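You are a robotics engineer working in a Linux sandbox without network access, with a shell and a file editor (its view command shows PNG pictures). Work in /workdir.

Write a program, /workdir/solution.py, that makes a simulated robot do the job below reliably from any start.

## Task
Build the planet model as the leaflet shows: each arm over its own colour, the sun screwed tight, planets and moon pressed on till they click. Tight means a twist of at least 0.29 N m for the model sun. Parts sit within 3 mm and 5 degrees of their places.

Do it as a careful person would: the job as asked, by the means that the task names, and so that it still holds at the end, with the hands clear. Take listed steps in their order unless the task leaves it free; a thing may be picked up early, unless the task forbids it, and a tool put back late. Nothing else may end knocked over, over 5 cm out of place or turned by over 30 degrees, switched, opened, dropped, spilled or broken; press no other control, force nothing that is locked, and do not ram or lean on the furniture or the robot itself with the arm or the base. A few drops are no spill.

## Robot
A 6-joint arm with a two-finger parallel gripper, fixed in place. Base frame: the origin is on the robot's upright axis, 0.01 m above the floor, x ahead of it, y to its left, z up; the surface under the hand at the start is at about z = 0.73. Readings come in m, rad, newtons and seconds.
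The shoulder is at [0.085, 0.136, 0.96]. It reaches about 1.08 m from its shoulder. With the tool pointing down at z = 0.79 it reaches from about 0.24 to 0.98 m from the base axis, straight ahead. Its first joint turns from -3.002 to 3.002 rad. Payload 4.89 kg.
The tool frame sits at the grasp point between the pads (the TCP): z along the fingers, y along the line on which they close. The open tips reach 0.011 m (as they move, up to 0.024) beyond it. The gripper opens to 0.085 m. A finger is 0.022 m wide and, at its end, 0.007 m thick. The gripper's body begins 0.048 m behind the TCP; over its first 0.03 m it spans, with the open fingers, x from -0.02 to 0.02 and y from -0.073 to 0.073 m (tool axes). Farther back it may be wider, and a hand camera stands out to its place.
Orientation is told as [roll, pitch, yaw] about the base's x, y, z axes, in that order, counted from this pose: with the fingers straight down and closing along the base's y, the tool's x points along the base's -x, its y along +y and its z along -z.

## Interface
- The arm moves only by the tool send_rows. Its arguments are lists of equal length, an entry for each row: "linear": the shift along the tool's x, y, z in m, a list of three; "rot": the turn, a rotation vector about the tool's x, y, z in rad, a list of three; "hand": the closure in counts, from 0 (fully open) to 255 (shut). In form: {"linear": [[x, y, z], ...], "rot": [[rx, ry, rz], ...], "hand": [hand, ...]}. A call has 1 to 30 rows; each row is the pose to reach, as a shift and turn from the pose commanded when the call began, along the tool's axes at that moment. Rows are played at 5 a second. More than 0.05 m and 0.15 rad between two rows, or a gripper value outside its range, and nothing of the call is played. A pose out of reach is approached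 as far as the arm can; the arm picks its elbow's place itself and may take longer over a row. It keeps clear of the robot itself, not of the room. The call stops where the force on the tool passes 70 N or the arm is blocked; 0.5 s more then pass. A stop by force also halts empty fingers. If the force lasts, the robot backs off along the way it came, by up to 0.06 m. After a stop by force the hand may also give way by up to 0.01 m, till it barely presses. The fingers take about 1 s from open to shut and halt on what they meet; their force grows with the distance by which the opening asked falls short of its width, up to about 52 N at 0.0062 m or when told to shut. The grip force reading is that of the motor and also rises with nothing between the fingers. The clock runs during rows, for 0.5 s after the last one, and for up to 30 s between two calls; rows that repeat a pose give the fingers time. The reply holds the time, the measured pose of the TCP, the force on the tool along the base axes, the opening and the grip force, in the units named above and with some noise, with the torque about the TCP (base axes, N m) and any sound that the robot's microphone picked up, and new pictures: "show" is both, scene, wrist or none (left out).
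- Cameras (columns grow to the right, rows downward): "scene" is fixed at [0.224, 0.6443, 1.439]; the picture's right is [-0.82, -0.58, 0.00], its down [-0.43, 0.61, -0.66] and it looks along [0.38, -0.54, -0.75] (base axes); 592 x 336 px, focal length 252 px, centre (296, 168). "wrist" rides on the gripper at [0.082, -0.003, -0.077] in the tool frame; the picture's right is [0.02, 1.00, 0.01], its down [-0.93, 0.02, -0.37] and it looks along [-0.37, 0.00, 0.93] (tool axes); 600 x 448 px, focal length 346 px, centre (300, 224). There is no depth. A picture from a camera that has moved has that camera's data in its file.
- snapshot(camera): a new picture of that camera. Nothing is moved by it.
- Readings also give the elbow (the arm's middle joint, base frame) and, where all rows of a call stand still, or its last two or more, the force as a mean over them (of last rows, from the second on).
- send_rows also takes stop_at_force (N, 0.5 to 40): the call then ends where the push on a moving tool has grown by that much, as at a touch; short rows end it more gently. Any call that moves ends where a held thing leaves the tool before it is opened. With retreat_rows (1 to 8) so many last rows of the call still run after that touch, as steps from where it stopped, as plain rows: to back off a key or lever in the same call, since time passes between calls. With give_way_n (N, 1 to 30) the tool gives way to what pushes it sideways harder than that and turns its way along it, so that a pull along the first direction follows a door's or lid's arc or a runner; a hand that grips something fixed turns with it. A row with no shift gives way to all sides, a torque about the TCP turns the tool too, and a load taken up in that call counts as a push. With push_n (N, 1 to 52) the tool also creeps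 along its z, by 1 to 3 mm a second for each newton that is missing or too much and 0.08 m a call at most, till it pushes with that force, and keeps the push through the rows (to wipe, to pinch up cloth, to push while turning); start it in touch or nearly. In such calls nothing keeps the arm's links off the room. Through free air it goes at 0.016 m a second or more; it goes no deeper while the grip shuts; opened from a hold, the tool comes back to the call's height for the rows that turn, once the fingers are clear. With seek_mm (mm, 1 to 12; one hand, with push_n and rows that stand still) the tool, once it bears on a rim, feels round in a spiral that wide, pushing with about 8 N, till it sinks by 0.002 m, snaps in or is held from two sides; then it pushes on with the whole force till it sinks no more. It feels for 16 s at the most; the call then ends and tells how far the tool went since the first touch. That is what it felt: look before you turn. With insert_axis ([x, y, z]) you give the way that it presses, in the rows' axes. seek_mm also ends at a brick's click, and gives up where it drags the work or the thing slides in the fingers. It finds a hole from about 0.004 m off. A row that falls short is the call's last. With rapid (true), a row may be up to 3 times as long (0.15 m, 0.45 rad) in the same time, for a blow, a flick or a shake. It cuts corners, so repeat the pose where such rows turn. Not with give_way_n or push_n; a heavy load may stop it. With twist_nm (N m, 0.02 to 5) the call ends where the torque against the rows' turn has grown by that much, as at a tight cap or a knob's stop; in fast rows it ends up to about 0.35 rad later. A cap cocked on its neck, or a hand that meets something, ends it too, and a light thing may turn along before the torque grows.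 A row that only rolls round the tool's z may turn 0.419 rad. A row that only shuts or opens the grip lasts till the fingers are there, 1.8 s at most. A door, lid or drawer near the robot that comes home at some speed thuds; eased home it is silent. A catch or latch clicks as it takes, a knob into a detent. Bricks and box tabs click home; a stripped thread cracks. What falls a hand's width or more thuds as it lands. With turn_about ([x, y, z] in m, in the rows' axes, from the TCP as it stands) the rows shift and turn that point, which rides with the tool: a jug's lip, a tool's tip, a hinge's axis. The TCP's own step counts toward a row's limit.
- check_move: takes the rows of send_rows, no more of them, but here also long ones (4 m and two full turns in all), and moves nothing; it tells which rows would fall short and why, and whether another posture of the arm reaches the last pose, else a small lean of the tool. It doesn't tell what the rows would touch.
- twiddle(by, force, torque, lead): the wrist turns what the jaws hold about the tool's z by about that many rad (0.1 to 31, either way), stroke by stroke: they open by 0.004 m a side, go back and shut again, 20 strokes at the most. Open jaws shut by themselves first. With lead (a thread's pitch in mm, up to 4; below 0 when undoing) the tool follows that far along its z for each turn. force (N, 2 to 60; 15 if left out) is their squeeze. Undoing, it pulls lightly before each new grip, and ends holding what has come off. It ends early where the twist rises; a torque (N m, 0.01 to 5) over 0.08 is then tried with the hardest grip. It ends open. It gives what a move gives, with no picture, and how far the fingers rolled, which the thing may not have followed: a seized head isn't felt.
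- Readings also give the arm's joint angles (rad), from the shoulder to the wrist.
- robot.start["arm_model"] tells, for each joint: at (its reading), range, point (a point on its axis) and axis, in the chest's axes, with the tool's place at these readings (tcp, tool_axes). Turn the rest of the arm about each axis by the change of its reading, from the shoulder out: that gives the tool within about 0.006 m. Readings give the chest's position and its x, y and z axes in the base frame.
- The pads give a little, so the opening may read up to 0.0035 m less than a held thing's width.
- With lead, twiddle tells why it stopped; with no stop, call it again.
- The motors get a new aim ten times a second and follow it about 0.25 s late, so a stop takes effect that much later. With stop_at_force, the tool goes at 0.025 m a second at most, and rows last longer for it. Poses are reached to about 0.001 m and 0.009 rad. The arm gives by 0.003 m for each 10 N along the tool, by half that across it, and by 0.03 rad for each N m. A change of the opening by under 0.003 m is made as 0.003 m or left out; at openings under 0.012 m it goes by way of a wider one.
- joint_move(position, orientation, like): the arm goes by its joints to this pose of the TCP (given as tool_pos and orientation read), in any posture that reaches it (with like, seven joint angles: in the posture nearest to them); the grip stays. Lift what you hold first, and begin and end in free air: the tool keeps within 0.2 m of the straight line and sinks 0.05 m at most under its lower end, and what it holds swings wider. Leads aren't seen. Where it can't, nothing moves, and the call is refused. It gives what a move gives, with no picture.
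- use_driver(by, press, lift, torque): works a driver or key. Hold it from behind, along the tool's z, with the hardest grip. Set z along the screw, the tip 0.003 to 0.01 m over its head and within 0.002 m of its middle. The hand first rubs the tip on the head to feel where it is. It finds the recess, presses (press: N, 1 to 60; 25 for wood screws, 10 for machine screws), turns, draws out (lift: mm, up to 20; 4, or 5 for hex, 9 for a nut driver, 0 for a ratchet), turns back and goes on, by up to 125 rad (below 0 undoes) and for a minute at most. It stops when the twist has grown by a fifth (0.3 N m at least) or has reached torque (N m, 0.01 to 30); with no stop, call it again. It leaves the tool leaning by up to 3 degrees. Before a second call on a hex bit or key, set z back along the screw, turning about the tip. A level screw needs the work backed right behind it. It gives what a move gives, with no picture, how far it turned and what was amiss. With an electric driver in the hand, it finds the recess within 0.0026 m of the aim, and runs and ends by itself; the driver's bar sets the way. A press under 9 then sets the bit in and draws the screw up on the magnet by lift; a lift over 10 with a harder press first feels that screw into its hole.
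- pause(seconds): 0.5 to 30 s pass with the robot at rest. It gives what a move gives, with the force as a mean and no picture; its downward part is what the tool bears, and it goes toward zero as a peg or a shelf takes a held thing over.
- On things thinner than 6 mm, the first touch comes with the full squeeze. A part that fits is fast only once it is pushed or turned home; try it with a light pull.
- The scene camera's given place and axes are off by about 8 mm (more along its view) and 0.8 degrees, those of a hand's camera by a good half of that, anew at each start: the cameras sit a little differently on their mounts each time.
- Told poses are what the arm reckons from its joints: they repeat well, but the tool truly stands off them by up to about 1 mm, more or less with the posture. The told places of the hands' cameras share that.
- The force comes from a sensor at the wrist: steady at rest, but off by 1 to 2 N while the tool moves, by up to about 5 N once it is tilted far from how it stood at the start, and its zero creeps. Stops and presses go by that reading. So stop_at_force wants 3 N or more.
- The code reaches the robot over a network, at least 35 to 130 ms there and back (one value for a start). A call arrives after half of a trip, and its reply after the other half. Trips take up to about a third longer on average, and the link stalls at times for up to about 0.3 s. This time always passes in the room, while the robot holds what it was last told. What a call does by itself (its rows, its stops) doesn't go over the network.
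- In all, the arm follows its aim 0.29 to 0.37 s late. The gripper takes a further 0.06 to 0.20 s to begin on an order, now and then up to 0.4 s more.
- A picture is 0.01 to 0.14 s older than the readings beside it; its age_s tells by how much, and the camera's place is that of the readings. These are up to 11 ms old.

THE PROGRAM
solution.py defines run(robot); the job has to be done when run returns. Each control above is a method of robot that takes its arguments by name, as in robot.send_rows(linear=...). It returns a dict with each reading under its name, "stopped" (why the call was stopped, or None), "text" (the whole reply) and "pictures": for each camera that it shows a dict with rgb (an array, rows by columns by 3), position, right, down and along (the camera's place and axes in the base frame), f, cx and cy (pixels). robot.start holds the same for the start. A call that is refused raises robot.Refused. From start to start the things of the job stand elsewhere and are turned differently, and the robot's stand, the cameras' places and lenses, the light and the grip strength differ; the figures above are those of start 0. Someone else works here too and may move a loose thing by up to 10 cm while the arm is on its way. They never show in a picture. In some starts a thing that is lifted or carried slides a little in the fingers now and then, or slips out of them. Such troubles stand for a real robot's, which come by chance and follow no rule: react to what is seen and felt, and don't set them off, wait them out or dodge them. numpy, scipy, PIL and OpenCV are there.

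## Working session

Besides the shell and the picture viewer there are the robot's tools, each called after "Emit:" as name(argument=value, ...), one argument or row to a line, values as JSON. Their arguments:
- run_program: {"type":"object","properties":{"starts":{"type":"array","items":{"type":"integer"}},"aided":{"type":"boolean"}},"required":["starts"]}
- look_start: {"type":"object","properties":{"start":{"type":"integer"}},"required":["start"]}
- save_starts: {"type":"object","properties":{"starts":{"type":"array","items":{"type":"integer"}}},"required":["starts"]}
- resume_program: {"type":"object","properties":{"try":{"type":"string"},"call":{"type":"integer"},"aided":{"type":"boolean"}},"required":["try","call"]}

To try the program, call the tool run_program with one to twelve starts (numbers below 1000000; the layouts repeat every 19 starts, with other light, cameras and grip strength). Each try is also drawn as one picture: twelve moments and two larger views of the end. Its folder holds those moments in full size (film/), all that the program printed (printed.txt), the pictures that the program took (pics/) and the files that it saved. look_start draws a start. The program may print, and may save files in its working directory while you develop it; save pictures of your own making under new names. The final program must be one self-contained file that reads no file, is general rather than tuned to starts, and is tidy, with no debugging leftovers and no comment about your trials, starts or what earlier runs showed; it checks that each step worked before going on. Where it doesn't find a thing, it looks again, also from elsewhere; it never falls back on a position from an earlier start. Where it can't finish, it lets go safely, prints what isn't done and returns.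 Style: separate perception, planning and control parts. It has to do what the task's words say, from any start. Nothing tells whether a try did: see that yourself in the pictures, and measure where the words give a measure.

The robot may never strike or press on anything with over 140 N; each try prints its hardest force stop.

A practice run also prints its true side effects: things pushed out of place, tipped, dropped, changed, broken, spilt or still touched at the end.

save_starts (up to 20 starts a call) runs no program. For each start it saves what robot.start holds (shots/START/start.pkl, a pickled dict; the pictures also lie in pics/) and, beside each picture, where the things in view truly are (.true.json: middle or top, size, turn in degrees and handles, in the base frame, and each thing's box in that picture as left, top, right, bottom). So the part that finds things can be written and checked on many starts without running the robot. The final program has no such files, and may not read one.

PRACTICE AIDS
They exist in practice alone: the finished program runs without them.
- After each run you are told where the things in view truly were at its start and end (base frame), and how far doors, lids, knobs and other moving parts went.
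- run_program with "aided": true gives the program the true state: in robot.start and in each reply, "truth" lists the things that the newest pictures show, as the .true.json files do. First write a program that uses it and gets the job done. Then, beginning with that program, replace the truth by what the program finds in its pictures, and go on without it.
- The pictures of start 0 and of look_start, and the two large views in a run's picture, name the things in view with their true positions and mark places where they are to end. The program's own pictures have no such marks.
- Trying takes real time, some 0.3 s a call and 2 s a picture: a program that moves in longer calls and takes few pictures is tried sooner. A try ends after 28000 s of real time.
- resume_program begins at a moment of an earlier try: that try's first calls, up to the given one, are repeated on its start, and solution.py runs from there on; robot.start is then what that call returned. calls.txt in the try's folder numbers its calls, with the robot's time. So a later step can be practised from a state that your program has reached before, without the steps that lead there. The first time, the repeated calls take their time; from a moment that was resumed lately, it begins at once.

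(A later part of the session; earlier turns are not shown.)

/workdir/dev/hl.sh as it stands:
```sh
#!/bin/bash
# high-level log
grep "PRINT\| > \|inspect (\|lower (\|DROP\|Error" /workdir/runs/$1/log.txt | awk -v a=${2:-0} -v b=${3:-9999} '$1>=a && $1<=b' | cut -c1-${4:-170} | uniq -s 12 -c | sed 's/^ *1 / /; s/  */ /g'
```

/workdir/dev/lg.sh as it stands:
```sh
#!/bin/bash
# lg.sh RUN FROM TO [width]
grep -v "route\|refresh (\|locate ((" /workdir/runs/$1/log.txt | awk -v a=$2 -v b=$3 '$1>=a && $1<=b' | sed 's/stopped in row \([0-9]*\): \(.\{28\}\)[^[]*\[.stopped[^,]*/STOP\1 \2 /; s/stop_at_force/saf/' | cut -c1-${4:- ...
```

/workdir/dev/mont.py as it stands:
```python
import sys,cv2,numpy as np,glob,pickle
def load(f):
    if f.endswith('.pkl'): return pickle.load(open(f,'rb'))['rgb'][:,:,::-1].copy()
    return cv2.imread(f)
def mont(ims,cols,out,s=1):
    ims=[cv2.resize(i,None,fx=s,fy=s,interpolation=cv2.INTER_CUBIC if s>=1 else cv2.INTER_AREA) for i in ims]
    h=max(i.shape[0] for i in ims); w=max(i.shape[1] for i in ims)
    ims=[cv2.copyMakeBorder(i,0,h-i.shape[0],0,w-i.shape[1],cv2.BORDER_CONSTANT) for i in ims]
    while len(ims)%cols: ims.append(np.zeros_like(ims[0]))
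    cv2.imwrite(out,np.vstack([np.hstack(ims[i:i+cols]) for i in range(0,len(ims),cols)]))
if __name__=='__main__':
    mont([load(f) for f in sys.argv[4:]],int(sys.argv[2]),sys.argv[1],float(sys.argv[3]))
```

```bash
cd /workdir && cat src/p7*.py
```

```text
# ======================================================================================================================
# The job
# ======================================================================================================================

ATTEMPTS = 6
SEATED, TIGHT, TIGHTENING = 0.18, 0.29, 0.39
THREAD_PITCH = 1.0 * MM
WRIST_SWING = 2.9
ARM_GIVE = 0.3 * MM
FEELING_OFFSETS = np.vstack([circle(np.zeros(3), r * MM, count)[:, :3] for r, count in ((0, 1), (0.9, 6), (1.8, 10))])


class Builder:
    """Takes the leaflet's steps in order, checks each one and takes it up again after a setback."""

    def __init__(self, robot):
        self.scene = Scene()
        self.planner = Planner(self.scene, Kinematics(robot.start))
        self.hand = Hand(robot, self.planner)
        self.scout = Scout(self.hand, robot.start)
        self.planned = self.origin = None  # of the part in the hand: the grasp as planned, and where it lay
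        self.fastened, self.sun_twist = set(), 0.0

    def build(self):
        if not self.persist("survey", self.scout.survey):
            return
        for part in filter(is_pale, PARTS):
            self.persist(part.name, self.scout.inspect, part)
        for part in PARTS:
            self.make_room()
            if not self.persist(part.name, self.install, part) and part not in PLANETS:
                return

    def persist(self, subject, step, *arguments):
        """Takes a step until it works. Returns whether it did."""
        for _ in range(ATTEMPTS):
            try:
                self.free_hand()
                step(*arguments)
                return True
            except Setback as setback:
                print(f"{subject}: {setback}")
        return False

    def make_room(self):
        for part in PARTS:
            if part in self.scene.loose and self.planner.in_the_way(part):
                self.persist(part.name, self.clear_away, part)

    def clear_away(self, part):
        self.scout.inspect(part)
        self.rehouse(part)

    def install(self, part):
        lost = part not in self.scene.loose
        if lost and (isinstance(part, Sleeve) or part in self.fastened) and self.scout.check_mounted(part):
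            return
        if not lost or part in self.fastened or not self.unhook(part):
            self.fetch(part)
        if part is SUN:
            self.screw_on()
        elif part in PLANETS:
            self.press_on(part)
        else:
            self.slide_on(part)
        if not self.scout.check_mounted(part):
            raise Setback("it doesn't show in its place")

    def unhook(self, part):
        """Picks the part up if it hangs loosely on the post or on its pin. Returns whether it did."""
        hand, scene, pose = self.hand, self.scene, self.scout.find_caught(part)
        if pose is None:
            return False
        scene.loose[part] = pose
        try:
            if not self.pick_to_mount(part):
                raise Setback("it is caught where the hand can't get at it")
        finally:
            scene.loose.pop(part, None)
        if hand.rise(max(scene.seat(part).p[2] + scene.peg(part) + 0.02 - hand.load.p[2], 0), stop_at_force=5):
            hand.let_go()
            hand.rise()
            raise Setback("it is stuck")
        return True

    def fetch(self, part):
        """Picks the part up, first standing it upright or moving it if need be."""
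        for _ in range(6):
            pose = self.scout.inspect(part)
            if pose.tilt < (0.6 if isinstance(part, Sleeve) else 0.1) and self.pick_to_mount(part):
                return
            self.rehouse(part)
        raise Setback("it can't be stood where the hand can take it")

    def pick_to_mount(self, part):
        """Picks the part up in a way that fits the model. Returns False, without moving, if there is none."""
        grasp = self.planner.grasp(part, self.planner.mounting(part), self.hand.spin)
        if grasp:
            self.pick(part, grasp)
        return grasp is not None

    def rehouse(self, part):
        """Moves the part to a free place or, if the fingers can't get at it, a part that lies next to it."""
        bodies = {other: placed(other.body, pose) for other, pose in self.scene.loose.items()}
        gaps = {other: gap_between(bodies[part], body) for other, body in bodies.items()}
        for other in sorted((other for other in gaps if gaps[other] < 0.025), key=gaps.get):
            plan = self.planner.rehousing(other, self.hand.spin)
            if plan:
                self.pick(other, plan[0])
                self.set_down(plan[1])
                if self.scene.loose[other].tilt < 0.2:
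                    self.scout.upset.remove(other)
                return
        raise Setback("the hand can't get at it")

    def pick(self, part, grasp):
        hand, loose = self.hand, self.scene.loose
        hand.grasp = self.planned = grasp
        hand.set_fingers(grasp.opening)
        if not hand.travel(backed_off(loose[part] @ grasp.held.inverse(), HOVER, grasp.side)):
            raise Setback("there is no clear way to it")
        pose = loose[part] = self.origin = self.scout.last_look(part)
        tool = pose @ grasp.held.inverse()
        self.scout.upset.add(part)
        hand.move(tool, 0.005, stop_at_force=5)
        if norm(hand.tool.p - tool.p) > 2.5 * MM:
            self.planner.blocked.append(tool)
            hand.rise(side=grasp.side)
            raise Setback("the fingers met something on the way down")
        hand.set_fingers(0)
        if not hand.is_full():
            hand.let_go()
            hand.rise(side=grasp.side)
            raise Setback("the fingers didn't close on it")
        hand.part, hand.load = part, loose.pop(part).shifted(tool.R[:, 1] * tool.local(hand.tool.p)[1])
        self.scout.see_load(carried=False)
        for corner in self.planner.lift_off(part, hand.tool, hand.grasp):
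            hand.move(corner, 0.012)

    def hover(self, target, height):
        """Carries the part to this height over the target and sees how it sits. Returns the goal and the view."""
        hand = self.hand
        for _, goal in islice(self.planner.placings(self.planned, target, hand.spin), 5):
            if hand.travel(goal.shifted(UP * height) @ hand.grasp.held.inverse()):
                return goal, self.scout.see_load(carried=True)
        raise Setback("there is no clear way to its place")

    def lower(self, goal, height, force, step, **options):
        """Brings the part straight down to the goal from this height. Returns how far above the goal it ends."""
        hand = self.hand
        tool = goal @ hand.grasp.held.inverse()
        hand.move(tool.shifted(UP * height), 0.012)
        hand.move(tool.shifted(-UP * 2 * MM), step, stop_at_force=force, **options)
        return hand.load.p[2] - goal.p[2]

    def set_down(self, target):
        hand, part = self.hand, self.hand.part
        goal, _ = self.hover(target, HOVER)
        self.lower(goal, 0.006, 3, 0.0015)
        self.scene.loose[part] = settled(part, hand.load, self.scene.board)
        hand.let_go()
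        hand.rise()

    def free_hand(self):
        """After a setback, sets down what is still in the hand and checks that the stand is where it was."""
        part = self.hand.part
        if part:
            axes = self.origin.R if isinstance(part, Ball) or self.origin.tilt > TOPPLED else np.eye(3)
            target = self.planner.parking(part, axes, self.hand.tool.p)
            self.set_down(target._replace(goals=target.goals + [(10.0, self.origin)]))
            self.scout.refind_stand()

    def slide_on(self, part):
        """Threads an arm or the sleeve on to the post."""
        hand, scene = self.hand, self.scene
        target, stand = self.planner.mounting(part), scene.stand
        post = scene.peg(part) - scene.drop(part)
        goal, view = self.hover(target, post + 0.022)
        if not self.scout.follow_stand(view):
            raise Setback("the stand has been moved")
        goal, short = scene.stand @ stand.inverse() @ goal, post
        for wiggle in (0, 0, 0.08, -0.08) if part is SLEEVE else (0, 0, 0):
            short = self.lower(goal.turned(UP * wiggle), short + 0.004, 9, 0.005, give_way_n=2)
            if short < 3 * MM:
                hand.let_go()
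                hand.rise(post + 0.022)
                return
        hand.rise(post + 0.022 - short)
        raise Setback("it doesn't go down the post")

    def feel_for_hole(self, goal, peg):
        """Lowers a ball's hole over a peg of this length, feeling round where it comes down on its rim."""
        for offset in FEELING_OFFSETS:
            if self.lower(goal.shifted(offset), peg + 2.5 * MM, 4, 0.001) < peg - 2 * MM:
                return
        self.hand.rise()
        raise Setback("its hole doesn't find the pin")

    def press_on(self, planet):
        hand, scene = self.hand, self.scene
        arm, pin = ARMS[PLANETS[planet][0]], PLANETS[planet][1]
        goal, view = self.hover(self.planner.mounting(planet), HOVER)
        followed = self.scout.follow_stand(view)
        top = measure_pin(arm, pin, scene.seat(arm), view)
        if top is None and not followed:
            raise Setback("its pin isn't where it was")
        goal = Pose(scene.seat(planet).p if top is None else top + UP * planet.foot * goal.scale, goal.R, goal.scale)
        self.feel_for_hole(goal, scene.peg(planet))
        for force in (7, 10, 14, 19, 25, 33, 45):
            short, more = hand.load.p[2] - goal.p[2], min(force - hand.reply["wrist_force"][2], 40)
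            if hand.heard_click() or short < -3 * MM - ARM_GIVE * force / 2 or (force > 12 and short > 2 * MM):
                break
            if more > 3:
                hand.move(hand.tool.shifted(-UP * (short + 1.5 * MM + ARM_GIVE * more)), 0.001, stop_at_force=more)
        if not hand.heard_click():
            hand.rise()
            raise Setback("it doesn't click")
        self.fastened.add(planet)
        hand.let_go()
        hand.rise()

    def screw_on(self):
        hand, scene = self.hand, self.scene
        goal, view = self.hover(self.planner.mounting(SUN), HOVER)
        if not self.scout.follow_stand(view):
            raise Setback("the stand has been moved")
        hand.twist(-WRIST_SWING - hand.roll, 0.41)
        seat = scene.seat(SUN)
        self.feel_for_hole(Pose(seat.p, hand.load.R, seat.scale), scene.peg(SUN))
        self.sun_twist = 0.0
        for _ in range(16):
            stroke = WRIST_SWING - hand.roll
            if hand.twist(stroke, 0.2, THREAD_PITCH * stroke / (2 * np.pi), twist_nm=0.08):
                self.sun_twist = self.tighten()
            if self.sun_twist > SEATED:
                break
            self.regrip(-WRIST_SWING)
        self.fastened.add(SUN)
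        hand.let_go()
        hand.rise()

    def regrip(self, roll):
        """Takes a new grip with the wrist at this roll. Returns the torque reading of the free hand."""
        hand = self.hand
        hand.let_go()
        hand.twist(roll - hand.roll, 0.41)
        rest = hand.reply["ft_torque"][2]
        hand.set_fingers(0)
        return rest

    def tighten(self):
        """Twists in small steps, bearing down so that the stand doesn't turn along. Returns the twist reached."""
        hand, reached = self.hand, 0.0
        for push in (12, 17):
            rest, peaks = self.regrip(-1.0), [-1.0] * 4 + [0.0]
            while len(peaks) < 25 and peaks[-5] + 0.015 < peaks[-1] < TIGHTENING:
                hand.twist(0.05, 0.03, push_n=push)
                peaks.append(max(peaks[-1], hand.reply["ft_torque"][2] - rest))
            reached = max(reached, peaks[-1])
            if not SEATED < reached < TIGHT + 0.05:
                break
        return reached

    def undone(self):
        """The steps that are left."""
        steps = [f"fitting {part.name}" for part in PARTS if part not in self.scene.built]
        return steps + ([] if self.sun_twist >= TIGHT else ["tightening the sun"])

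    def withdraw(self):
        """Leaves the hand empty and well clear of the model."""
        hand = self.hand
        try:
            self.free_hand()
        except Setback:
            hand.move(hand.tool.shifted(UP * (self.scene.board.p[2] - hand.tool.p[2])), 0.005, stop_at_force=4)
            hand.let_go()
        hand.travel(Pose(0.55 * heading(bearing(hand.tool.p)) + UP * (BOARD_LEVEL + 0.33), tool_axes(hand.spin)))


def run(robot):
    builder = Builder(robot)
    for stage in (builder.build, builder.withdraw):
        try:
            stage()
        except (Setback, robot.Refused) as trouble:
            print(f"Stopped: {trouble}")
    if builder.undone():
        print(f"Not done: {', '.join(builder.undone())}.")
    else:
        print(f"The model is built, with the sun tightened to {builder.sun_twist:.2f} N m.")
```

```bash
cd /workdir && cat src/p6*.py
```

```text
# ======================================================================================================================
# Control
# ======================================================================================================================

BOARD_LEVEL = 0.745
# Views of the stand: the camera's distance, the hand's yaw from the stand's bearing, its pitch and a step to the side.
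CALIBRATION_VIEWS = [(0.42, 0, 0.35, 0), (0.32, 0, 0.3, -0.16), (0.28, -1.5, -0.4, 0), (0.31, -2.6, 0.3, 0),
                     (0.32, 0, 0.3, 0.16), (0.28, 1.5, -0.4, 0), (0.31, 2.6, 0.3, 0)]
# Close views of each kind of part: their number, distance and slant.
CLOSE_VIEWS = {Arm: (2, 0.2, 0.8), Sleeve: (2, 0.2, 0.8), RingedBall: (3, 0.18, 0.8), Ball: (3, 0.16, 1.1)}


class Setback(Exception):
    """A step didn't work; the job looks again and takes it up anew."""


class Hand:
    """Moves the arm and the fingers, and keeps their latest readings."""

    def __init__(self, robot, planner):
        self.robot, self.planner = robot, planner
        self.closure = 0
        self.part = self.grasp = None
        self.read(robot.start)
        self.aim = self.tool

    def read(self, reply):
        self.reply, self.opening = reply, reply["grip_width"]
        self.tool = Pose(reply["tool_pos"], Rotation.from_euler("xyz", reply["orientation"]).as_matrix() @ TOOL_DOWN)
        self.roll = reply["joint angles"][-1]
        self.spin = reply["joint angles"][0] - self.roll

    def send(self, steps, **options):
        """Plays poses given in the frame of the commanded pose, the aim. Returns whether something stopped them."""
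        shifts, turns = [step.p.tolist() for step in steps], [turn_vector(step.R).tolist() for step in steps]
        self.read(self.robot.send_rows(linear=shifts, rot=turns, hand=[self.closure] * len(steps), **options))
        self.aim = self.aim @ Pose(shifts[-1], turn(turns[-1]))
        if norm(self.aim.p - self.tool.p) > MM:
            self.aim.p = self.tool.p
        if norm(turn_vector(self.aim.R.T @ self.tool.R)) > 0.01:
            self.aim.R = self.tool.R
        if self.part and not self.is_full():
            self.let_go()
            raise Setback("it slipped out of the fingers")
        return bool(self.reply["stopped"])

    @property
    def load(self):
        """The pose of the part in the hand."""
        return self.tool @ self.grasp.held

    @load.setter
    def load(self, pose):
        self.grasp = self.grasp._replace(held=self.tool.inverse() @ pose)

    def is_full(self):
        return abs(self.opening - self.grasp.width) < 3 * MM

    def heard_click(self):
        return any(sound in told for told in self.reply["text"].splitlines() if told.startswith("heard")
                   for sound in ("snap", "click"))

    def move(self, goal, step=0.045, **options):
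        """Goes straight to the goal. Returns whether something stopped the hand."""
        for _ in range(10):
            way = self.planner.kinematics.glide(self.aim, goal, step)
            if self.send([self.aim.inverse() @ pose for pose in way[:30]], **options):
                return True
            if len(way) <= 30:
                break
        return False

    def travel(self, goal):
        """Goes to the goal by a clear route. Returns False, without moving, if there is none."""
        if self.part:
            route = self.planner.carrying_route(self.tool, goal, self.opening, placed(self.part.body, self.grasp.held))
        else:
            route = self.planner.route(self.tool, goal, self.opening)
        for corner in route or []:
            if self.move(corner) or norm(self.tool.p - corner.p) > 0.012:
                raise Setback("the arm stopped on its way")
        return route is not None

    def rise(self, by=HOVER, side=UP, **options):
        return self.move(backed_off(self.tool, by, side), 0.012, **options)

    def set_fingers(self, opening):
        self.closure = int(np.interp(opening / MM, [0, 9, 13.3, 18.3, 25.4, 35.1, 52.3, 68.3, 85],
                                     [255, 230, 215, 200, 180, 150, 100, 50, 0]))
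        self.send([HERE] * 2)

    def let_go(self):
        self.part = None
        self.set_fingers(self.grasp.opening)

    def twist(self, angle, step, advance=0.0, **options):
        """Rolls the tool about its own axis. Returns whether something stopped it."""
        count = int(abs(angle) / step) + 1
        return self.send([Pose(UP * advance * k / count, turn(UP * angle * k / count)) for k in range(1, count + 1)],
                         **options)

    def picture(self):
        self.send([HERE] * 2, show="wrist")
        return self.reply["pictures"]["wrist"]


class Scout:
    """Takes the wrist camera where it is needed and keeps the scene up to date."""

    def __init__(self, hand, start):
        self.hand, self.planner, self.scene = hand, hand.planner, hand.planner.scene
        self.first_views = [View(start["pictures"][camera]) for camera in ("scene", "wrist")]
        self.camera = self.planner.camera = hand.tool.inverse() @ self.first_views[1].told
        self.mount, self.white = HERE, None
        self.false_leads, self.doubted = [], HERE
        self.upset = set()  # parts that were handled and not stood upright afterwards

    def view(self):
        picture = self.hand.picture()
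        return self.balanced(View(picture, self.mount, self.hand.tool(box_points(hand_boxes(self.hand.opening)[:6]))))

    def balanced(self, view):
        white = white_among(view, self.scene.board(level_grid(np.zeros(3), BOARD_HALF - 0.01, 0.01)))
        view.white = self.white = self.white if white is None else white
        return view

    def look_at(self, point, distance, slant, **wishes):
        """A view of the point, or None if the camera can't get there."""
        hand = self.hand
        choices = self.planner.viewpoints(hand.tool, hand.opening, point, distance, slant, **wishes)
        return self.view() if any(map(hand.travel, islice(choices, 10))) else None

    def look_around(self, point, count, distance, slant, radius=0.0):
        """Views of a thing of this radius, each from another side."""
        views = []
        for _ in range(count):
            views += filter(None, [self.look_at(point, distance, slant, seen=views, radius=radius)])
        return views

    def stand_guesses(self):
        """Places at which to look for the stand: where the first pictures show it, then all along the table."""
        spots = [spot_stand(view, np.array([0.55, 0, BOARD_LEVEL]), (0.6, 1.0), 0.004) for view in self.first_views]
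        return ([pose for _, pose in sorted(spots, key=lambda s: -s[0]) if pose and 0.35 < norm(pose.p[:2]) < 0.95]
                + [Pose(0.65 * heading(angle) + UP * BOARD_LEVEL) for angle in (0, 0.5, 1, -0.5, -1)])

    def circle_stand(self, guess):
        """Views of the stand from all sides, each with the pose at which it shows the stand."""
        views, sightings = [], []
        for distance, facing, pitch, aside in CALIBRATION_VIEWS:
            self.scene.expect_stand(sightings[0] if sightings else guess)
            stand = self.scene.stand
            axes = tool_axes(bearing(stand.p) + facing, pitch)
            eye = stand.p + UP * STAND_TOP + axes @ (aside * self.camera.R[:, 0] - distance * self.camera.R[:, 2])
            tool = self.planner.kinematics.within_reach(Pose(eye - axes @ self.camera.p, axes))
            view = self.hand.travel(tool) and self.view()
            sighting = view and sight_stand(view, stand)
            if sighting:
                views.append(view)
                sightings.append(sighting)
            elif not sightings:
                break
        return views, sightings

    def find_fixtures(self):
        """Finds the stand and the board, and calibrates the camera on the way. Returns the views taken."""
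        for guess in self.stand_guesses():
            views, sightings = self.circle_stand(guess)
            if len(views) >= 4:
                stand, mount, agreement = calibrate(views, sightings)
                if agreement > 0.8:
                    self.mount, self.planner.camera, self.scene.stand = mount, self.camera @ mount, stand
                    self.scene.board = find_board(views + self.first_views[:1], stand)
                    return [self.balanced(view) for view in views]
        raise Setback("the stand is nowhere to be seen")

    def sweep(self, distance, slant):
        """Views that cover the board and the table round it."""
        board = self.scene.board
        columns = np.linspace(-0.46, 0.46, round(1.7 / distance))
        spots = board([(u, v, 0) for k, u in enumerate(columns) for v in (-0.16, 0.02, 0.2)[::(-1) ** k]])
        return list(filter(None, [self.look_at(spot, distance, slant, yaw=board.yaw + np.pi / 2) for spot in spots]))

    def survey(self):
        scene = self.scene
        self.hand.set_fingers(0)
        views = self.find_fixtures()
        scene.sectors = read_sectors(views, scene.stand)
        for _ in range(3):
            views += self.sweep(0.28, 0.0)
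            swept, scene.board = scene.board, refine_board(scene.board, views)
            if norm(scene.board.p - swept.p) < 0.06:
                break
        scene.leaflet = find_leaflet(views, scene.board)
        for _ in range(2):
            self.find_missing(views)
        self.search(*PARTS)

    def find_missing(self, views, **hints):
        scene = self.scene
        missing = [part for part in PARTS if part not in scene.loose and part not in scene.built]
        scene.loose.update(locate(missing, views, scene.board, scene.obstacles(drop=0), upset=self.upset, **hints))

    def search(self, *parts):
        """Looks over the whole table, closer each time, until these parts show."""
        scene = self.scene
        for distance, slant, last in ((0.28, 0.25, False), (0.22, 0.5, True)):
            missing = [part for part in parts if part not in scene.loose]
            if missing:
                views = self.sweep(distance, slant) + self.look_around(scene.stand.p, 4, distance, 0.8)
                known, scene.loose = scene.loose, {}
                self.find_missing(views, guesses=known.items(), skipped=self.false_leads, wanted=missing * last)
                scene.loose = {**known, **scene.loose}

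    def refresh(self, part, views, centre):
        """Finds the part, and those of its neighbours that these views show, anew."""
        loose = self.scene.loose
        shown = [other for other, pose in loose.items() if other is part
                 or (norm(pose.p[:2] - centre[:2]) < 0.1 and len(views_of(other, pose, views)) > 1)]
        self.find_missing(views, centre=centre, reach=0.15, guesses=[(other, loose.pop(other)) for other in shown])

    def inspect(self, part):
        """Looks closely at a loose part, makes sure that it is this one and returns its pose."""
        scene = self.scene
        for _ in range(4):
            self.search(part)
            if part not in scene.loose:
                self.false_leads.clear()
                raise Setback("it is nowhere to be seen")
            centre = scene.loose[part](UP * part.face)
            views = self.look_around(centre, *CLOSE_VIEWS[type(part)], part.radius)
            if isinstance(part, Arm):
                views += self.look_at_pins(part, views)
            self.refresh(part, views, centre)
            if part not in scene.loose:
                self.false_leads.append(centre)
                self.find_missing(self.look_around(centre, 3, 0.3, 0.3), skipped=self.false_leads)
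            elif norm(scene.loose[part].p[:2] - centre[:2]) < 0.025 and self.identify(part, views):
                self.false_leads.clear()
                if type(part) is Ball:
                    self.orient(part, views)
                elif type(part) is RingedBall:
                    scene.loose[part] = orient_ring(part, scene.loose[part], views)
                return scene.loose[part]
        raise Setback("it isn't where it seemed to be")

    def look_at_pins(self, arm, views):
        """Further views of a loose arm's pins: one if these don't show them, one from each side if it has fallen."""
        pose = self.scene.loose[arm]
        if arm in self.upset or pose.tilt > TOPPLED:
            sides = heading(pose.yaw + np.array([-1.3, 1.3]))
        else:
            sides = [] if any(view.shows(arm.risers, pose).all() for view in views) else [None]
        return list(filter(None, [self.look_at(pose(0.6 * arm.pins[0]), 0.2, 0.6, side=side) for side in sides]))

    def identify(self, part, views):
        """Whether these close views show the part itself. If they show a similar one, the two are swapped."""
        scene, pose = self.scene, self.scene.loose[part]
        alike = [other for other in PARTS if type(other) is type(part) and other not in [part, *scene.built]
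                 and abs(other.radius / part.radius - 1) < 0.25]
        winner = best_match([part, *alike], pose, views)
        if winner in scene.loose:
            scene.loose[part] = scene.loose[winner]
        else:
            del scene.loose[part]
        scene.loose[winner] = pose
        return winner is part

    def orient(self, ball, views):
        """Finds out which way the ball's neck points, from more sides if that isn't plain."""
        board, pose = self.scene.board, self.scene.loose[ball]
        for _ in range(2 if ball is SUN or ball in self.upset else 0):
            views += filter(None, [self.look_at(pose.p, 0.15, 1.1, seen=views, radius=ball.radius)])
        for remaining in range(4, -1, -1):
            pose, _ = fit(ball.outline, pose, views, slack(0.003, 0.003))
            pose, doubt = orient_ball(ball, pose, views, board, ball not in self.upset)
            if doubt is None or not remaining:
                break
            views += filter(None, [self.look_at(pose.p, 0.15, 1.1, seen=views, radius=ball.radius, side=doubt)])
        self.scene.loose[ball] = pose

    def last_look(self, part):
        """The part's pose just before the grip. A doubt is dropped once the part is found again in the same place."""
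        pose = self.scene.loose[part]
        found = confirm(part, pose, self.view())
        if found is None and norm(pose.p - self.doubted.p) > 2 * MM:
            self.doubted = pose
            raise Setback("it has been moved")
        return found or pose

    def see_load(self, carried):
        """Measures how the part sits between the fingers. Returns the view."""
        hand, view = self.hand, self.view()
        hand.load = measure_held(hand.part, hand.load, hand.tool, view, carried)
        return view

    def follow_stand(self, view):
        """Measures the stand again in this view. Returns whether it was seen where it was."""
        stand = track_stand(self.scene.stand, view)
        self.scene.stand = stand or self.scene.stand
        return stand is not None

    def refind_stand(self):
        """Looks for the stand from above, in case it was moved."""
        scene, views = self.scene, []
        for slant in (0.0, 0.4, 0.4):
            view = self.look_at(scene.stand.p, 0.38, slant, seen=views)
            if view is None or self.follow_stand(view):
                return
            views.append(view)
            scene.stand = recover_stand(scene.stand, scene.sectors, view) or scene.stand

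    def check_mounted(self, part):
        """Counts the part as built if a close look shows it in its place on the model. Returns whether it does."""
        scene, views = self.scene, []
        scene.built.append(part)
        shown = False
        try:
            while len(views) < 3 and not shown:
                middle = scene.seat(part)(0.7 * part.pins[0] if isinstance(part, Arm) else np.zeros(3))
                view = self.look_at(middle, 0.24, 0.5, seen=views, radius=part.radius)
                if not view:
                    break
                views.append(view)
                if not self.follow_stand(view):
                    self.refind_stand()
                shown = shows_mounted(part, scene.seat(part), scene.drop(part), view)
        finally:
            if not shown:
                scene.built.remove(part)
        return shown

    def find_caught(self, part):
        """The pose of a part that has slipped on to the post or on to its pin, or None if it isn't there."""
        seat, peg = self.scene.seat(part), self.scene.peg(part)
        self.scene.loose[part] = seat.shifted(UP * peg)
        views = self.look_around(seat.p + UP * peg * 0.7, 3, 0.22, 0.8, part.radius)
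        del self.scene.loose[part]
        return locate_on_peg(part, seat, peg, views) if views else None
```

```bash
cd /workdir && dev/hl.sh 037_start90 0 480 170; dev/lg.sh 037_start90 280 296 260
```

```text
 106 246.2 PRINT moon: it isn't where it seemed to be
 292 672.9 PRINT moon: the arm stopped on its way
 406 896.3 PRINT moon: it is nowhere to be seen
 462 1059.5 inspect ( moon) -> <535.1 -631.7 758.0 y0.0 t0.0> 26.4s 
 462 1059.5 > clear_away ( green arm)
 466 1067.6 inspect ( green arm) -> <371.0 -535.1 750.0 y-134.7 t0.6> 
 466 1067.6 > rehouse ( green arm)
 466 1067.6 > pick ( green arm (<-0.0 0.0 24.2 y10.0 t180.0> 0.02877 0.04077 [0. 0. 1.]))
 473 1082.0 > set_down ( T51)
 477 1090.3 lower ( <439.0 -594.7 750.1 y135.3 t0.0> 0.006 3 0.0015) -> -0.0003914 end<439.1 -594.8 749.8 y135.0 t0.1>
 479 1093.4 > install ( blue arm)
 280  619.8     . 2 255 {'show': 'wrist'} [0.4779, -0.3392, 0.8226] [0.204, -0.55, -2.089] F [-0.6, -0.1, -0.7] T 0.04 w 0.0  
 281  646.7     . 2 255  [0.4777, -0.3389, 0.9104] [0.204, -0.55, -2.089] F [-0.9, -0.9, -1.6] T 0.05 w 0.0  
 282  650.0     . 12 255  [0.0276, -0.6232, 0.9101] [0.031, -0.264, -1.913] F [0.1, -0.7, -0.4] T -0.02 w 0.0  
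 283  651.4     . 3 255  [0.0283, -0.6234, 0.8181] [0.03, -0.262, -1.913] F [-0.5, -0.4, -0.2] T 0.01 w 0.0  
 284  652.5     . 2 255 {'show': 'wrist'} [0.0281, -0.6233, 0.8181] [0.031, -0.264, -1.913] F [-0.4, -0.4, -0.4] T 0.01 w 0.0  
 285  657.6     . 21 255  [-0.0113, -0.6871, 0.8167] [0.616, -0.061, 0.019] F [-0.3, 0.3, 0.2] T -0.06 w 0.0  
 286  658.9     . 2 255 {'show': 'wrist'} [-0.0111, -0.6872, 0.8166] [0.618, -0.061, 0.021] F [-0.4, 0.5, 0.2] T -0.08 w 0.0  
 287  665.7     . 30 255  [0.0692, -0.6961, 0.819] [-0.077, -0.548, 2.901] F [-0.8, -0.4, -1.4] T -0.03 w 0.0  
 288  667.0     . 3 255  [0.0771, -0.6961, 0.819] [0.209, -0.552, 2.475] F [-0.7, -0.4, -1.5] T -0.02 w 0.0  
 289  668.2     . 2 255 {'show': 'wrist'} [0.077, -0.6961, 0.8191] [0.208, -0.552, 2.476] F [-1.0, -0.7, -1.4] T -0.06 w 0.0  
 290  670.8     . 7 255  [0.023, -0.6736, 0.9337] [0.06, 0.258, 2.503] F [-0.5, -0.5, -0.4] T 0.02 w 0.0  ["out of reach, approached as far as the arm can: row 7 (row 7: the arm would meet the robot's body; short by 0.005 m and 0.035 rad)"]
 291  671.9     . 2 255 {'show': 'wrist'} [0.023, -0.6735, 0.9333] [0.059, 0.256, 2.503] F [-0.6, -0.4, 0.2] T 0.01 w 0.0  
 292  672.9     . 4 255  [0.023, -0.6735, 0.9333] [0.059, 0.256, 2.503] F [-0.7, -0.5, -0.2] T 0.02 w 0.0  ["out of reach, approached as far as the arm can: row 1 (row 1: the arm would meet the robot's body; short by 0.024 m and 0.14 rad)"]
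 292  672.9 PRINT moon: the arm stopped on its way
 293  679.6     . 25 255  [0.86, -0.0307, 0.9152] [-0.167, 0.391, -1.037] F [-0.7, -0.7, -1.4] T -0.04 w 0.0  
 294  681.6     . 2 255 {'show': 'wrist'} [0.8599, -0.0307, 0.9151] [-0.167, 0.391, -1.037] F [-0.2, -0.9, -1.1] T -0.05 w 0.0  
 295  684.4     . 10 255  [0.9074, -0.2428, 0.9098] [0.299, 0.689, -1.482] F [-0.9, 0.5, 0.6] T -0.12 w 0.0  
 296  685.5     . 2 255 {'show': 'wrist'} [0.9073, -0.2421, 0.9102] [0.298, 0.688, -1.48] F [-1.0, 0.3, 0.5] T -0.12 w 0.0  
```

```bash
cd /workdir && ls runs/037_start90 | head -20; cat dev/t_c69.py; cat dev/lib.py; dev/lg.sh 037_start90 60 110 150 | grep show | cut -c1-110
```

```text
calls.txt
events.pkl
film
film.png
log.txt
pics
printed.txt
solution.py
states.pkl
from lib import *
run=R('035_start69')[0]
M=part('moon'); ims=[]
for call in (54,564,629,705,763):
    for n,c,a,r,T in list(events(run,'locate',call=call))[:1]:
        V,b=a[1],a[2]
        P=Pose([.8651,.0766,.7637],scale=b.scale)
        W=views_of(M,P,V,6)
        Q,s=measure_resting(M,P,V,b,a[3])
        sp=[(round(float(sc),2),v.call) for v in V for sc,p,_ in likely_spots(M,v,b,P.p,.05) if norm(p-P.p)<.012]
        print(call,len(V),len(W),fp(Q),s,sp)
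        for v in W: ims.append(label(crop(v,P.p,40,3),str(v.call)))
        while len(ims)%6: ims.append(ims[0]*0)
mont(ims,6,'/workdir/tmp/m.png')
import pickle,glob,json,time,sys,os
for f in sorted(glob.glob('/workdir/src/p*.py')): exec(compile(open(f).read(),f,'exec'))
np.set_printoptions(precision=4,suppress=True,linewidth=200)
from mont import mont
def loadv(f,mount=Pose([0,0,0])):
    c=pickle.load(open(f,'rb'))
    v=View(c,mount,Pose(c['p'],c['R'])(box_points(hand_boxes(c['w'])[:6]))); v.c=c; v.file=f
    return v
def truth(run):
    T={}
    for f in sorted(glob.glob(run+'/v*.pkl'))[::-1]:
        for t in pickle.load(open(f,'rb'))['truth'] or []:
            if 'size' in t: T[(t['name'],t['size'][0])]=t
    return list(T.values())
def tget(T,n): return ([t for t in T if n in t['name']]+[None])[0]
def calib(run):
    V=[loadv(f) for f in sorted(glob.glob(run+'/*_cal.pkl'))]
    t=tget(V[0].c['truth'],'stand')
    g=Pose([*t['centre'][:2],.745]); S=[]
    for v in V:
        s=sight_stand(v,g); S.append(s); g=s or g
    ok=[i for i,s in enumerate(S) if s]
    st,mount,ag=calibrate([V[i] for i in ok],[S[i] for i in ok])
    return [V[i] for i in ok],st,mount,ag
def u8(im): return (np.nan_to_num(im)[...,::-1].clip(0,1)*255).astype('u1')
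def data():
    for run,d in pickle.load(open('/workdir/tmp/data.pkl','rb')).items():
        yield run,Pose(**d['st']),Pose(**d['m']),Pose(**d['b']),d['T']
def facing(v,c,half,n):
    d=unit(c-v.camera.p); r=unit(np.cross(d,UP)); dn=np.cross(d,r)
    g=np.linspace(-half,half,n); X,Y=np.meshgrid(g,g)
    uv=v.project(c+X[...,None]*r+Y[...,None]*dn).astype('f4')
    return cv2.remap(v.c['rgb'][:,:,::-1].copy(),uv,None,cv2.INTER_CUBIC)
def label(im,s,y=12): cv2.putText(im,s,(2,y),0,.4,(255,0,255),1); return im
def true_poses(T,scale):
    out={}
    for t in T:
        n=t['name'].split()[-1]; c=np.array(t['centre'])
        if n=='arm':
            k=min(ARMS,key=lambda a:abs((a.pins[0,0]+.0192)*scale-t['size'][0])); y=np.radians(t['yaw'])
            p=c-heading(y)*((k.pins[0,0]+.0192)/2-.0144)*scale+(heading(y+np.pi/2)*.012*scale if len(k.pins)>1 else 0)-UP*.0141*scale
            P=Pose(p,turn(UP*y),scale)
        else:
            k=[k for k in PARTS if k.name.lower()==n]
            if not k: continue
            k=k[0]
            P=Pose(c-UP*.00875*scale if n=='sleeve' else c+UP*(-.0007 if n=='sun' else .001)*np.cos(np.radians(t['tilt'])),turn(UP*np.radians(t['yaw'])),scale)
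        P.t=t; out[k]=P
    return out
import warnings; warnings.simplefilter('ignore')
def views(run,pat,m,b):
    V=[loadv(f,m) for f in sorted(glob.glob(run+'/'+pat))]; w=np.ones(3,'f4')*.7
    for v in V:
        x=board_white(v,b); v.white=w=w if x is None else x
    return V
def draw(im,v,k,P,col=(255,0,255),z=1):
    for u in v.project(P(k.outline(P.local(v.camera.p))[:,:3])):
        if np.abs(u).max()<2000: cv2.circle(im,tuple(np.round((u+.5)*z-.5).astype(int).tolist()),0 if z==1 else 1,col,-1)
    return im
def part(n): return [p for p in PARTS if p.name==n][0]
_VC={}; _PF={}
def picfile(run,call):
    if run not in _PF:
        calls=[int(l.split()[0]) for l in open(run+'/log.txt') if "'show'" in l]
        files=sorted(glob.glob(run+'/pics/*_wrist.png'),key=lambda f:int(os.path.basename(f).split('_')[0]))
        _PF[run]=dict(zip(calls,files[max(len(files)-len(calls),1):]))
    return _PF[run][call]
def pic(run,call,hid=(),cam=None,white=None,told=None,f=None):
    key=(run,call)
    if key not in _VC:
        if len(_VC)>150: _VC.clear()
        rgb=cv2.imread(picfile(run,call))[:,:,::-1].copy(); T=Pose(*told[1:])
        c=dict(rgb=rgb,f=f,cx=rgb.shape[1]/2,cy=rgb.shape[0]/2,position=T.p,right=T.R[:,0],down=T.R[:,1],along=T.R[:,2])
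        v=View(c,T.inverse()@Pose(*cam[1:]),hid); v.c=c; v.call=call; _VC[key]=v
    v=_VC[key]; v.camera=Pose(*cam[1:]); v.white=white
    return v
def cook(x,run):
    if not isinstance(x,tuple): return x
    if x[0]=='Pose': return Pose(*x[1:])
    if x[0]=='Part': return part(x[1])
    if x[0]=='View': return pic(run,*x[1:])
    if x[0]=='dict': return {cook(k,run):cook(v,run) for k,v in x[1]}
    return [cook(v,run) for v in x[1]]
def events(run,*names,call=None,who=None):
    if not os.path.exists(run+'/events.pkl'): return
    f=open(run+'/events.pkl','rb')
    while True:
        try: n,c,a,r,T=pickle.load(f)
        except EOFError: return
        if n in names and call in (None,c) and (who is None or any(isinstance(x,tuple) and x[0]=='Part' and x[1] in who for x in a[1])): yield n,c,cook(a,run),cook(r,run),T
def R(p): return sorted(glob.glob('/workdir/runs/'+p),key=lambda r:(r.split('_start')[0],int(r.split('start')[1])))
def tru(T,k,s=1):
    for (n,size),(c,t) in T.items():
        n=n.split()[-1]
        if n==k.name.lower() or (n=='arm' and isinstance(k,Arm) and abs((k.pins[0,0]+.0192)*s-size)<.005): return t
def crop(v,p,half=50,z=3,marks=()):
    im=cv2.resize(v.c['rgb'][:,:,::-1],None,fx=z,fy=z,interpolation=cv2.INTER_CUBIC)
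    for (k,P),col in zip(marks,[(255,0,255),(0,255,0),(0,0,255)]*9):
        if P is not None: draw(im,v,k,P,col,z)
    u=np.clip(v.project(p),0,v.image.shape[1::-1]).astype(int); h=half*z
    return cv2.copyMakeBorder(im,h,h,h,h,0)[u[1]*z:u[1]*z+2*h,u[0]*z:u[0]*z+2*h].copy()
def state(run,call):
    f=open(run+'/states.pkl','rb'); best=None
    while True:
        try: x=pickle.load(f)
        except EOFError: break
        if x[0]<=call: best=x
    st=cook(best[2],run); sc=Scene(); sc.__dict__.update(st['scene']); kin=Kinematics.__new__(Kinematics); kin.__dict__.update(st['kin'])
    pl=Planner(sc,kin); pl.camera=st['camera']@st['mount']; return sc,pl
def fp(x): return x and '<%.1f %.1f %.1f y%.1f t%.1f>' % (*x.p * 1000, np.degrees(x.yaw), np.degrees(x.tilt))
def balls():
    for run,c,n,P,V,b,t in pickle.load(open('/workdir/tmp/balls.pkl','rb')):
        W=[]
        for d in V:
            v=View.__new__(View); v.__dict__.update(d); v.camera=Pose(**d['camera']); W.append(v)
        yield run,c,part(n),Pose(**P),W,Pose(**b),t
def body_at(k,P): return placed(k.body,P)
  61  153.0     . 2 255 {'show': 'wrist'} [0.7702, -0.6458, 0.8706] [-0.522, 0.531, 0.708] F [-1.0, -0.6, -0.6
  63  156.0     . 2 255 {'show': 'wrist'} [0.7848, -0.6121, 0.906] [-0.534, 0.658, 0.541] F [-0.7, -0.8, -1.2]
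  65  159.9     . 2 255 {'show': 'wrist'} [0.7628, -0.7067, 0.9312] [-0.201, 0.443, 1.496] F [-0.4, 0.0, 0.3] 
  67  163.1     . 2 255 {'show': 'wrist'} [0.6778, -0.6891, 0.8788] [-0.744, 0.227, 1.049] F [-0.7, -0.2, 0.9]
  69  167.0     . 2 255 {'show': 'wrist'} [0.7398, -0.6367, 0.8475] [-0.682, -0.298, 0.726] F [-1.2, -0.4, 1.2
  72  176.0     . 2 255 {'show': 'wrist'} [0.7809, -0.6213, 0.8544] [0.907, -0.202, -2.916] F [-1.3, -0.6, -0.
  74  181.3     . 2 255 {'show': 'wrist'} [0.7549, -0.6364, 0.8596] [0.583, -0.438, -1.506] F [-1.2, 0.0, 1.2]
  76  185.6     . 2 255 {'show': 'wrist'} [0.6884, -0.6477, 0.9821] [0.635, 0.516, -1.812] F [-0.9, -0.2, 1.5]
  78  189.6     . 2 255 {'show': 'wrist'} [0.778, -0.6323, 1.0032] [0.23, 0.344, -2.662] F [-0.6, 0.1, 0.6] T 
  80  193.3     . 2 255 {'show': 'wrist'} [0.7237, -0.6913, 0.9943] [-0.229, 0.569, 2.55] F [-0.2, 0.0, 1.0] T
  82  200.8     . 2 255 {'show': 'wrist'} [0.7274, -0.632, 0.8201] [0.209, -0.552, -1.291] F [-1.1, -0.1, 0.5]
  84  206.8     . 2 255 {'show': 'wrist'} [0.6631, -0.7186, 0.861] [-0.401, -0.127, 0.908] F [-0.3, 0.2, 0.4] 
  86  211.6     . 2 255 {'show': 'wrist'} [0.7719, -0.657, 0.8867] [0.3, 0.689, 1.822] F [-1.3, -0.4, -0.8] T 
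  88  214.8     . 2 255 {'show': 'wrist'} [0.7119, -0.6536, 0.926] [-0.113, 0.743, 1.724] F [-0.6, -0.3, -0.3]
  90  217.8     . 2 255 {'show': 'wrist'} [0.6833, -0.7514, 0.919] [-0.351, 0.211, 1.62] F [-0.2, 0.0, 0.4] T 
  92  221.3     . 2 255 {'show': 'wrist'} [0.6204, -0.6879, 0.8794] [-0.742, 0.229, 1.089] F [-1.0, -0.3, 0.8]
  95  226.1     . 2 255 {'show': 'wrist'} [0.5266, -0.8821, 0.8311] [-0.528, -0.029, 0.757] F [-0.5, -0.3, 0.8
  97  231.6     . 2 255 {'show': 'wrist'} [0.5387, -0.8469, 0.8211] [0.581, -0.438, -1.384] F [-1.1, -0.1, 1.4
 100  236.8     . 2 255 {'show': 'wrist'} [0.5649, -0.8703, 0.8482] [0.597, 0.395, -2.552] F [-1.1, -0.1, 0.7]
 102  239.9     . 2 255 {'show': 'wrist'} [0.5083, -0.8636, 0.9151] [0.644, 0.649, -2.342] F [-1.1, -0.1, 1.7]
 104  242.8     . 2 255 {'show': 'wrist'} [0.5856, -0.8314, 0.9266] [0.454, 0.198, -2.412] F [-1.2, -0.4, 0.6]
 106  246.2     . 2 255 {'show': 'wrist'} [0.5683, -0.7489, 0.8571] [0.752, -0.338, -2.143] F [-1.2, -0.4, 0.8
 108  254.4     . 2 255 {'show': 'wrist'} [0.8581, -0.0273, 0.9151] [-0.175, 0.391, -1.035] F [0.2, -0.3, -1.2
 110  258.4     . 2 255 {'show': 'wrist'} [0.9082, -0.2427, 0.9107] [0.302, 0.689, -1.478] F [-0.5, -0.1, 0.7]
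```

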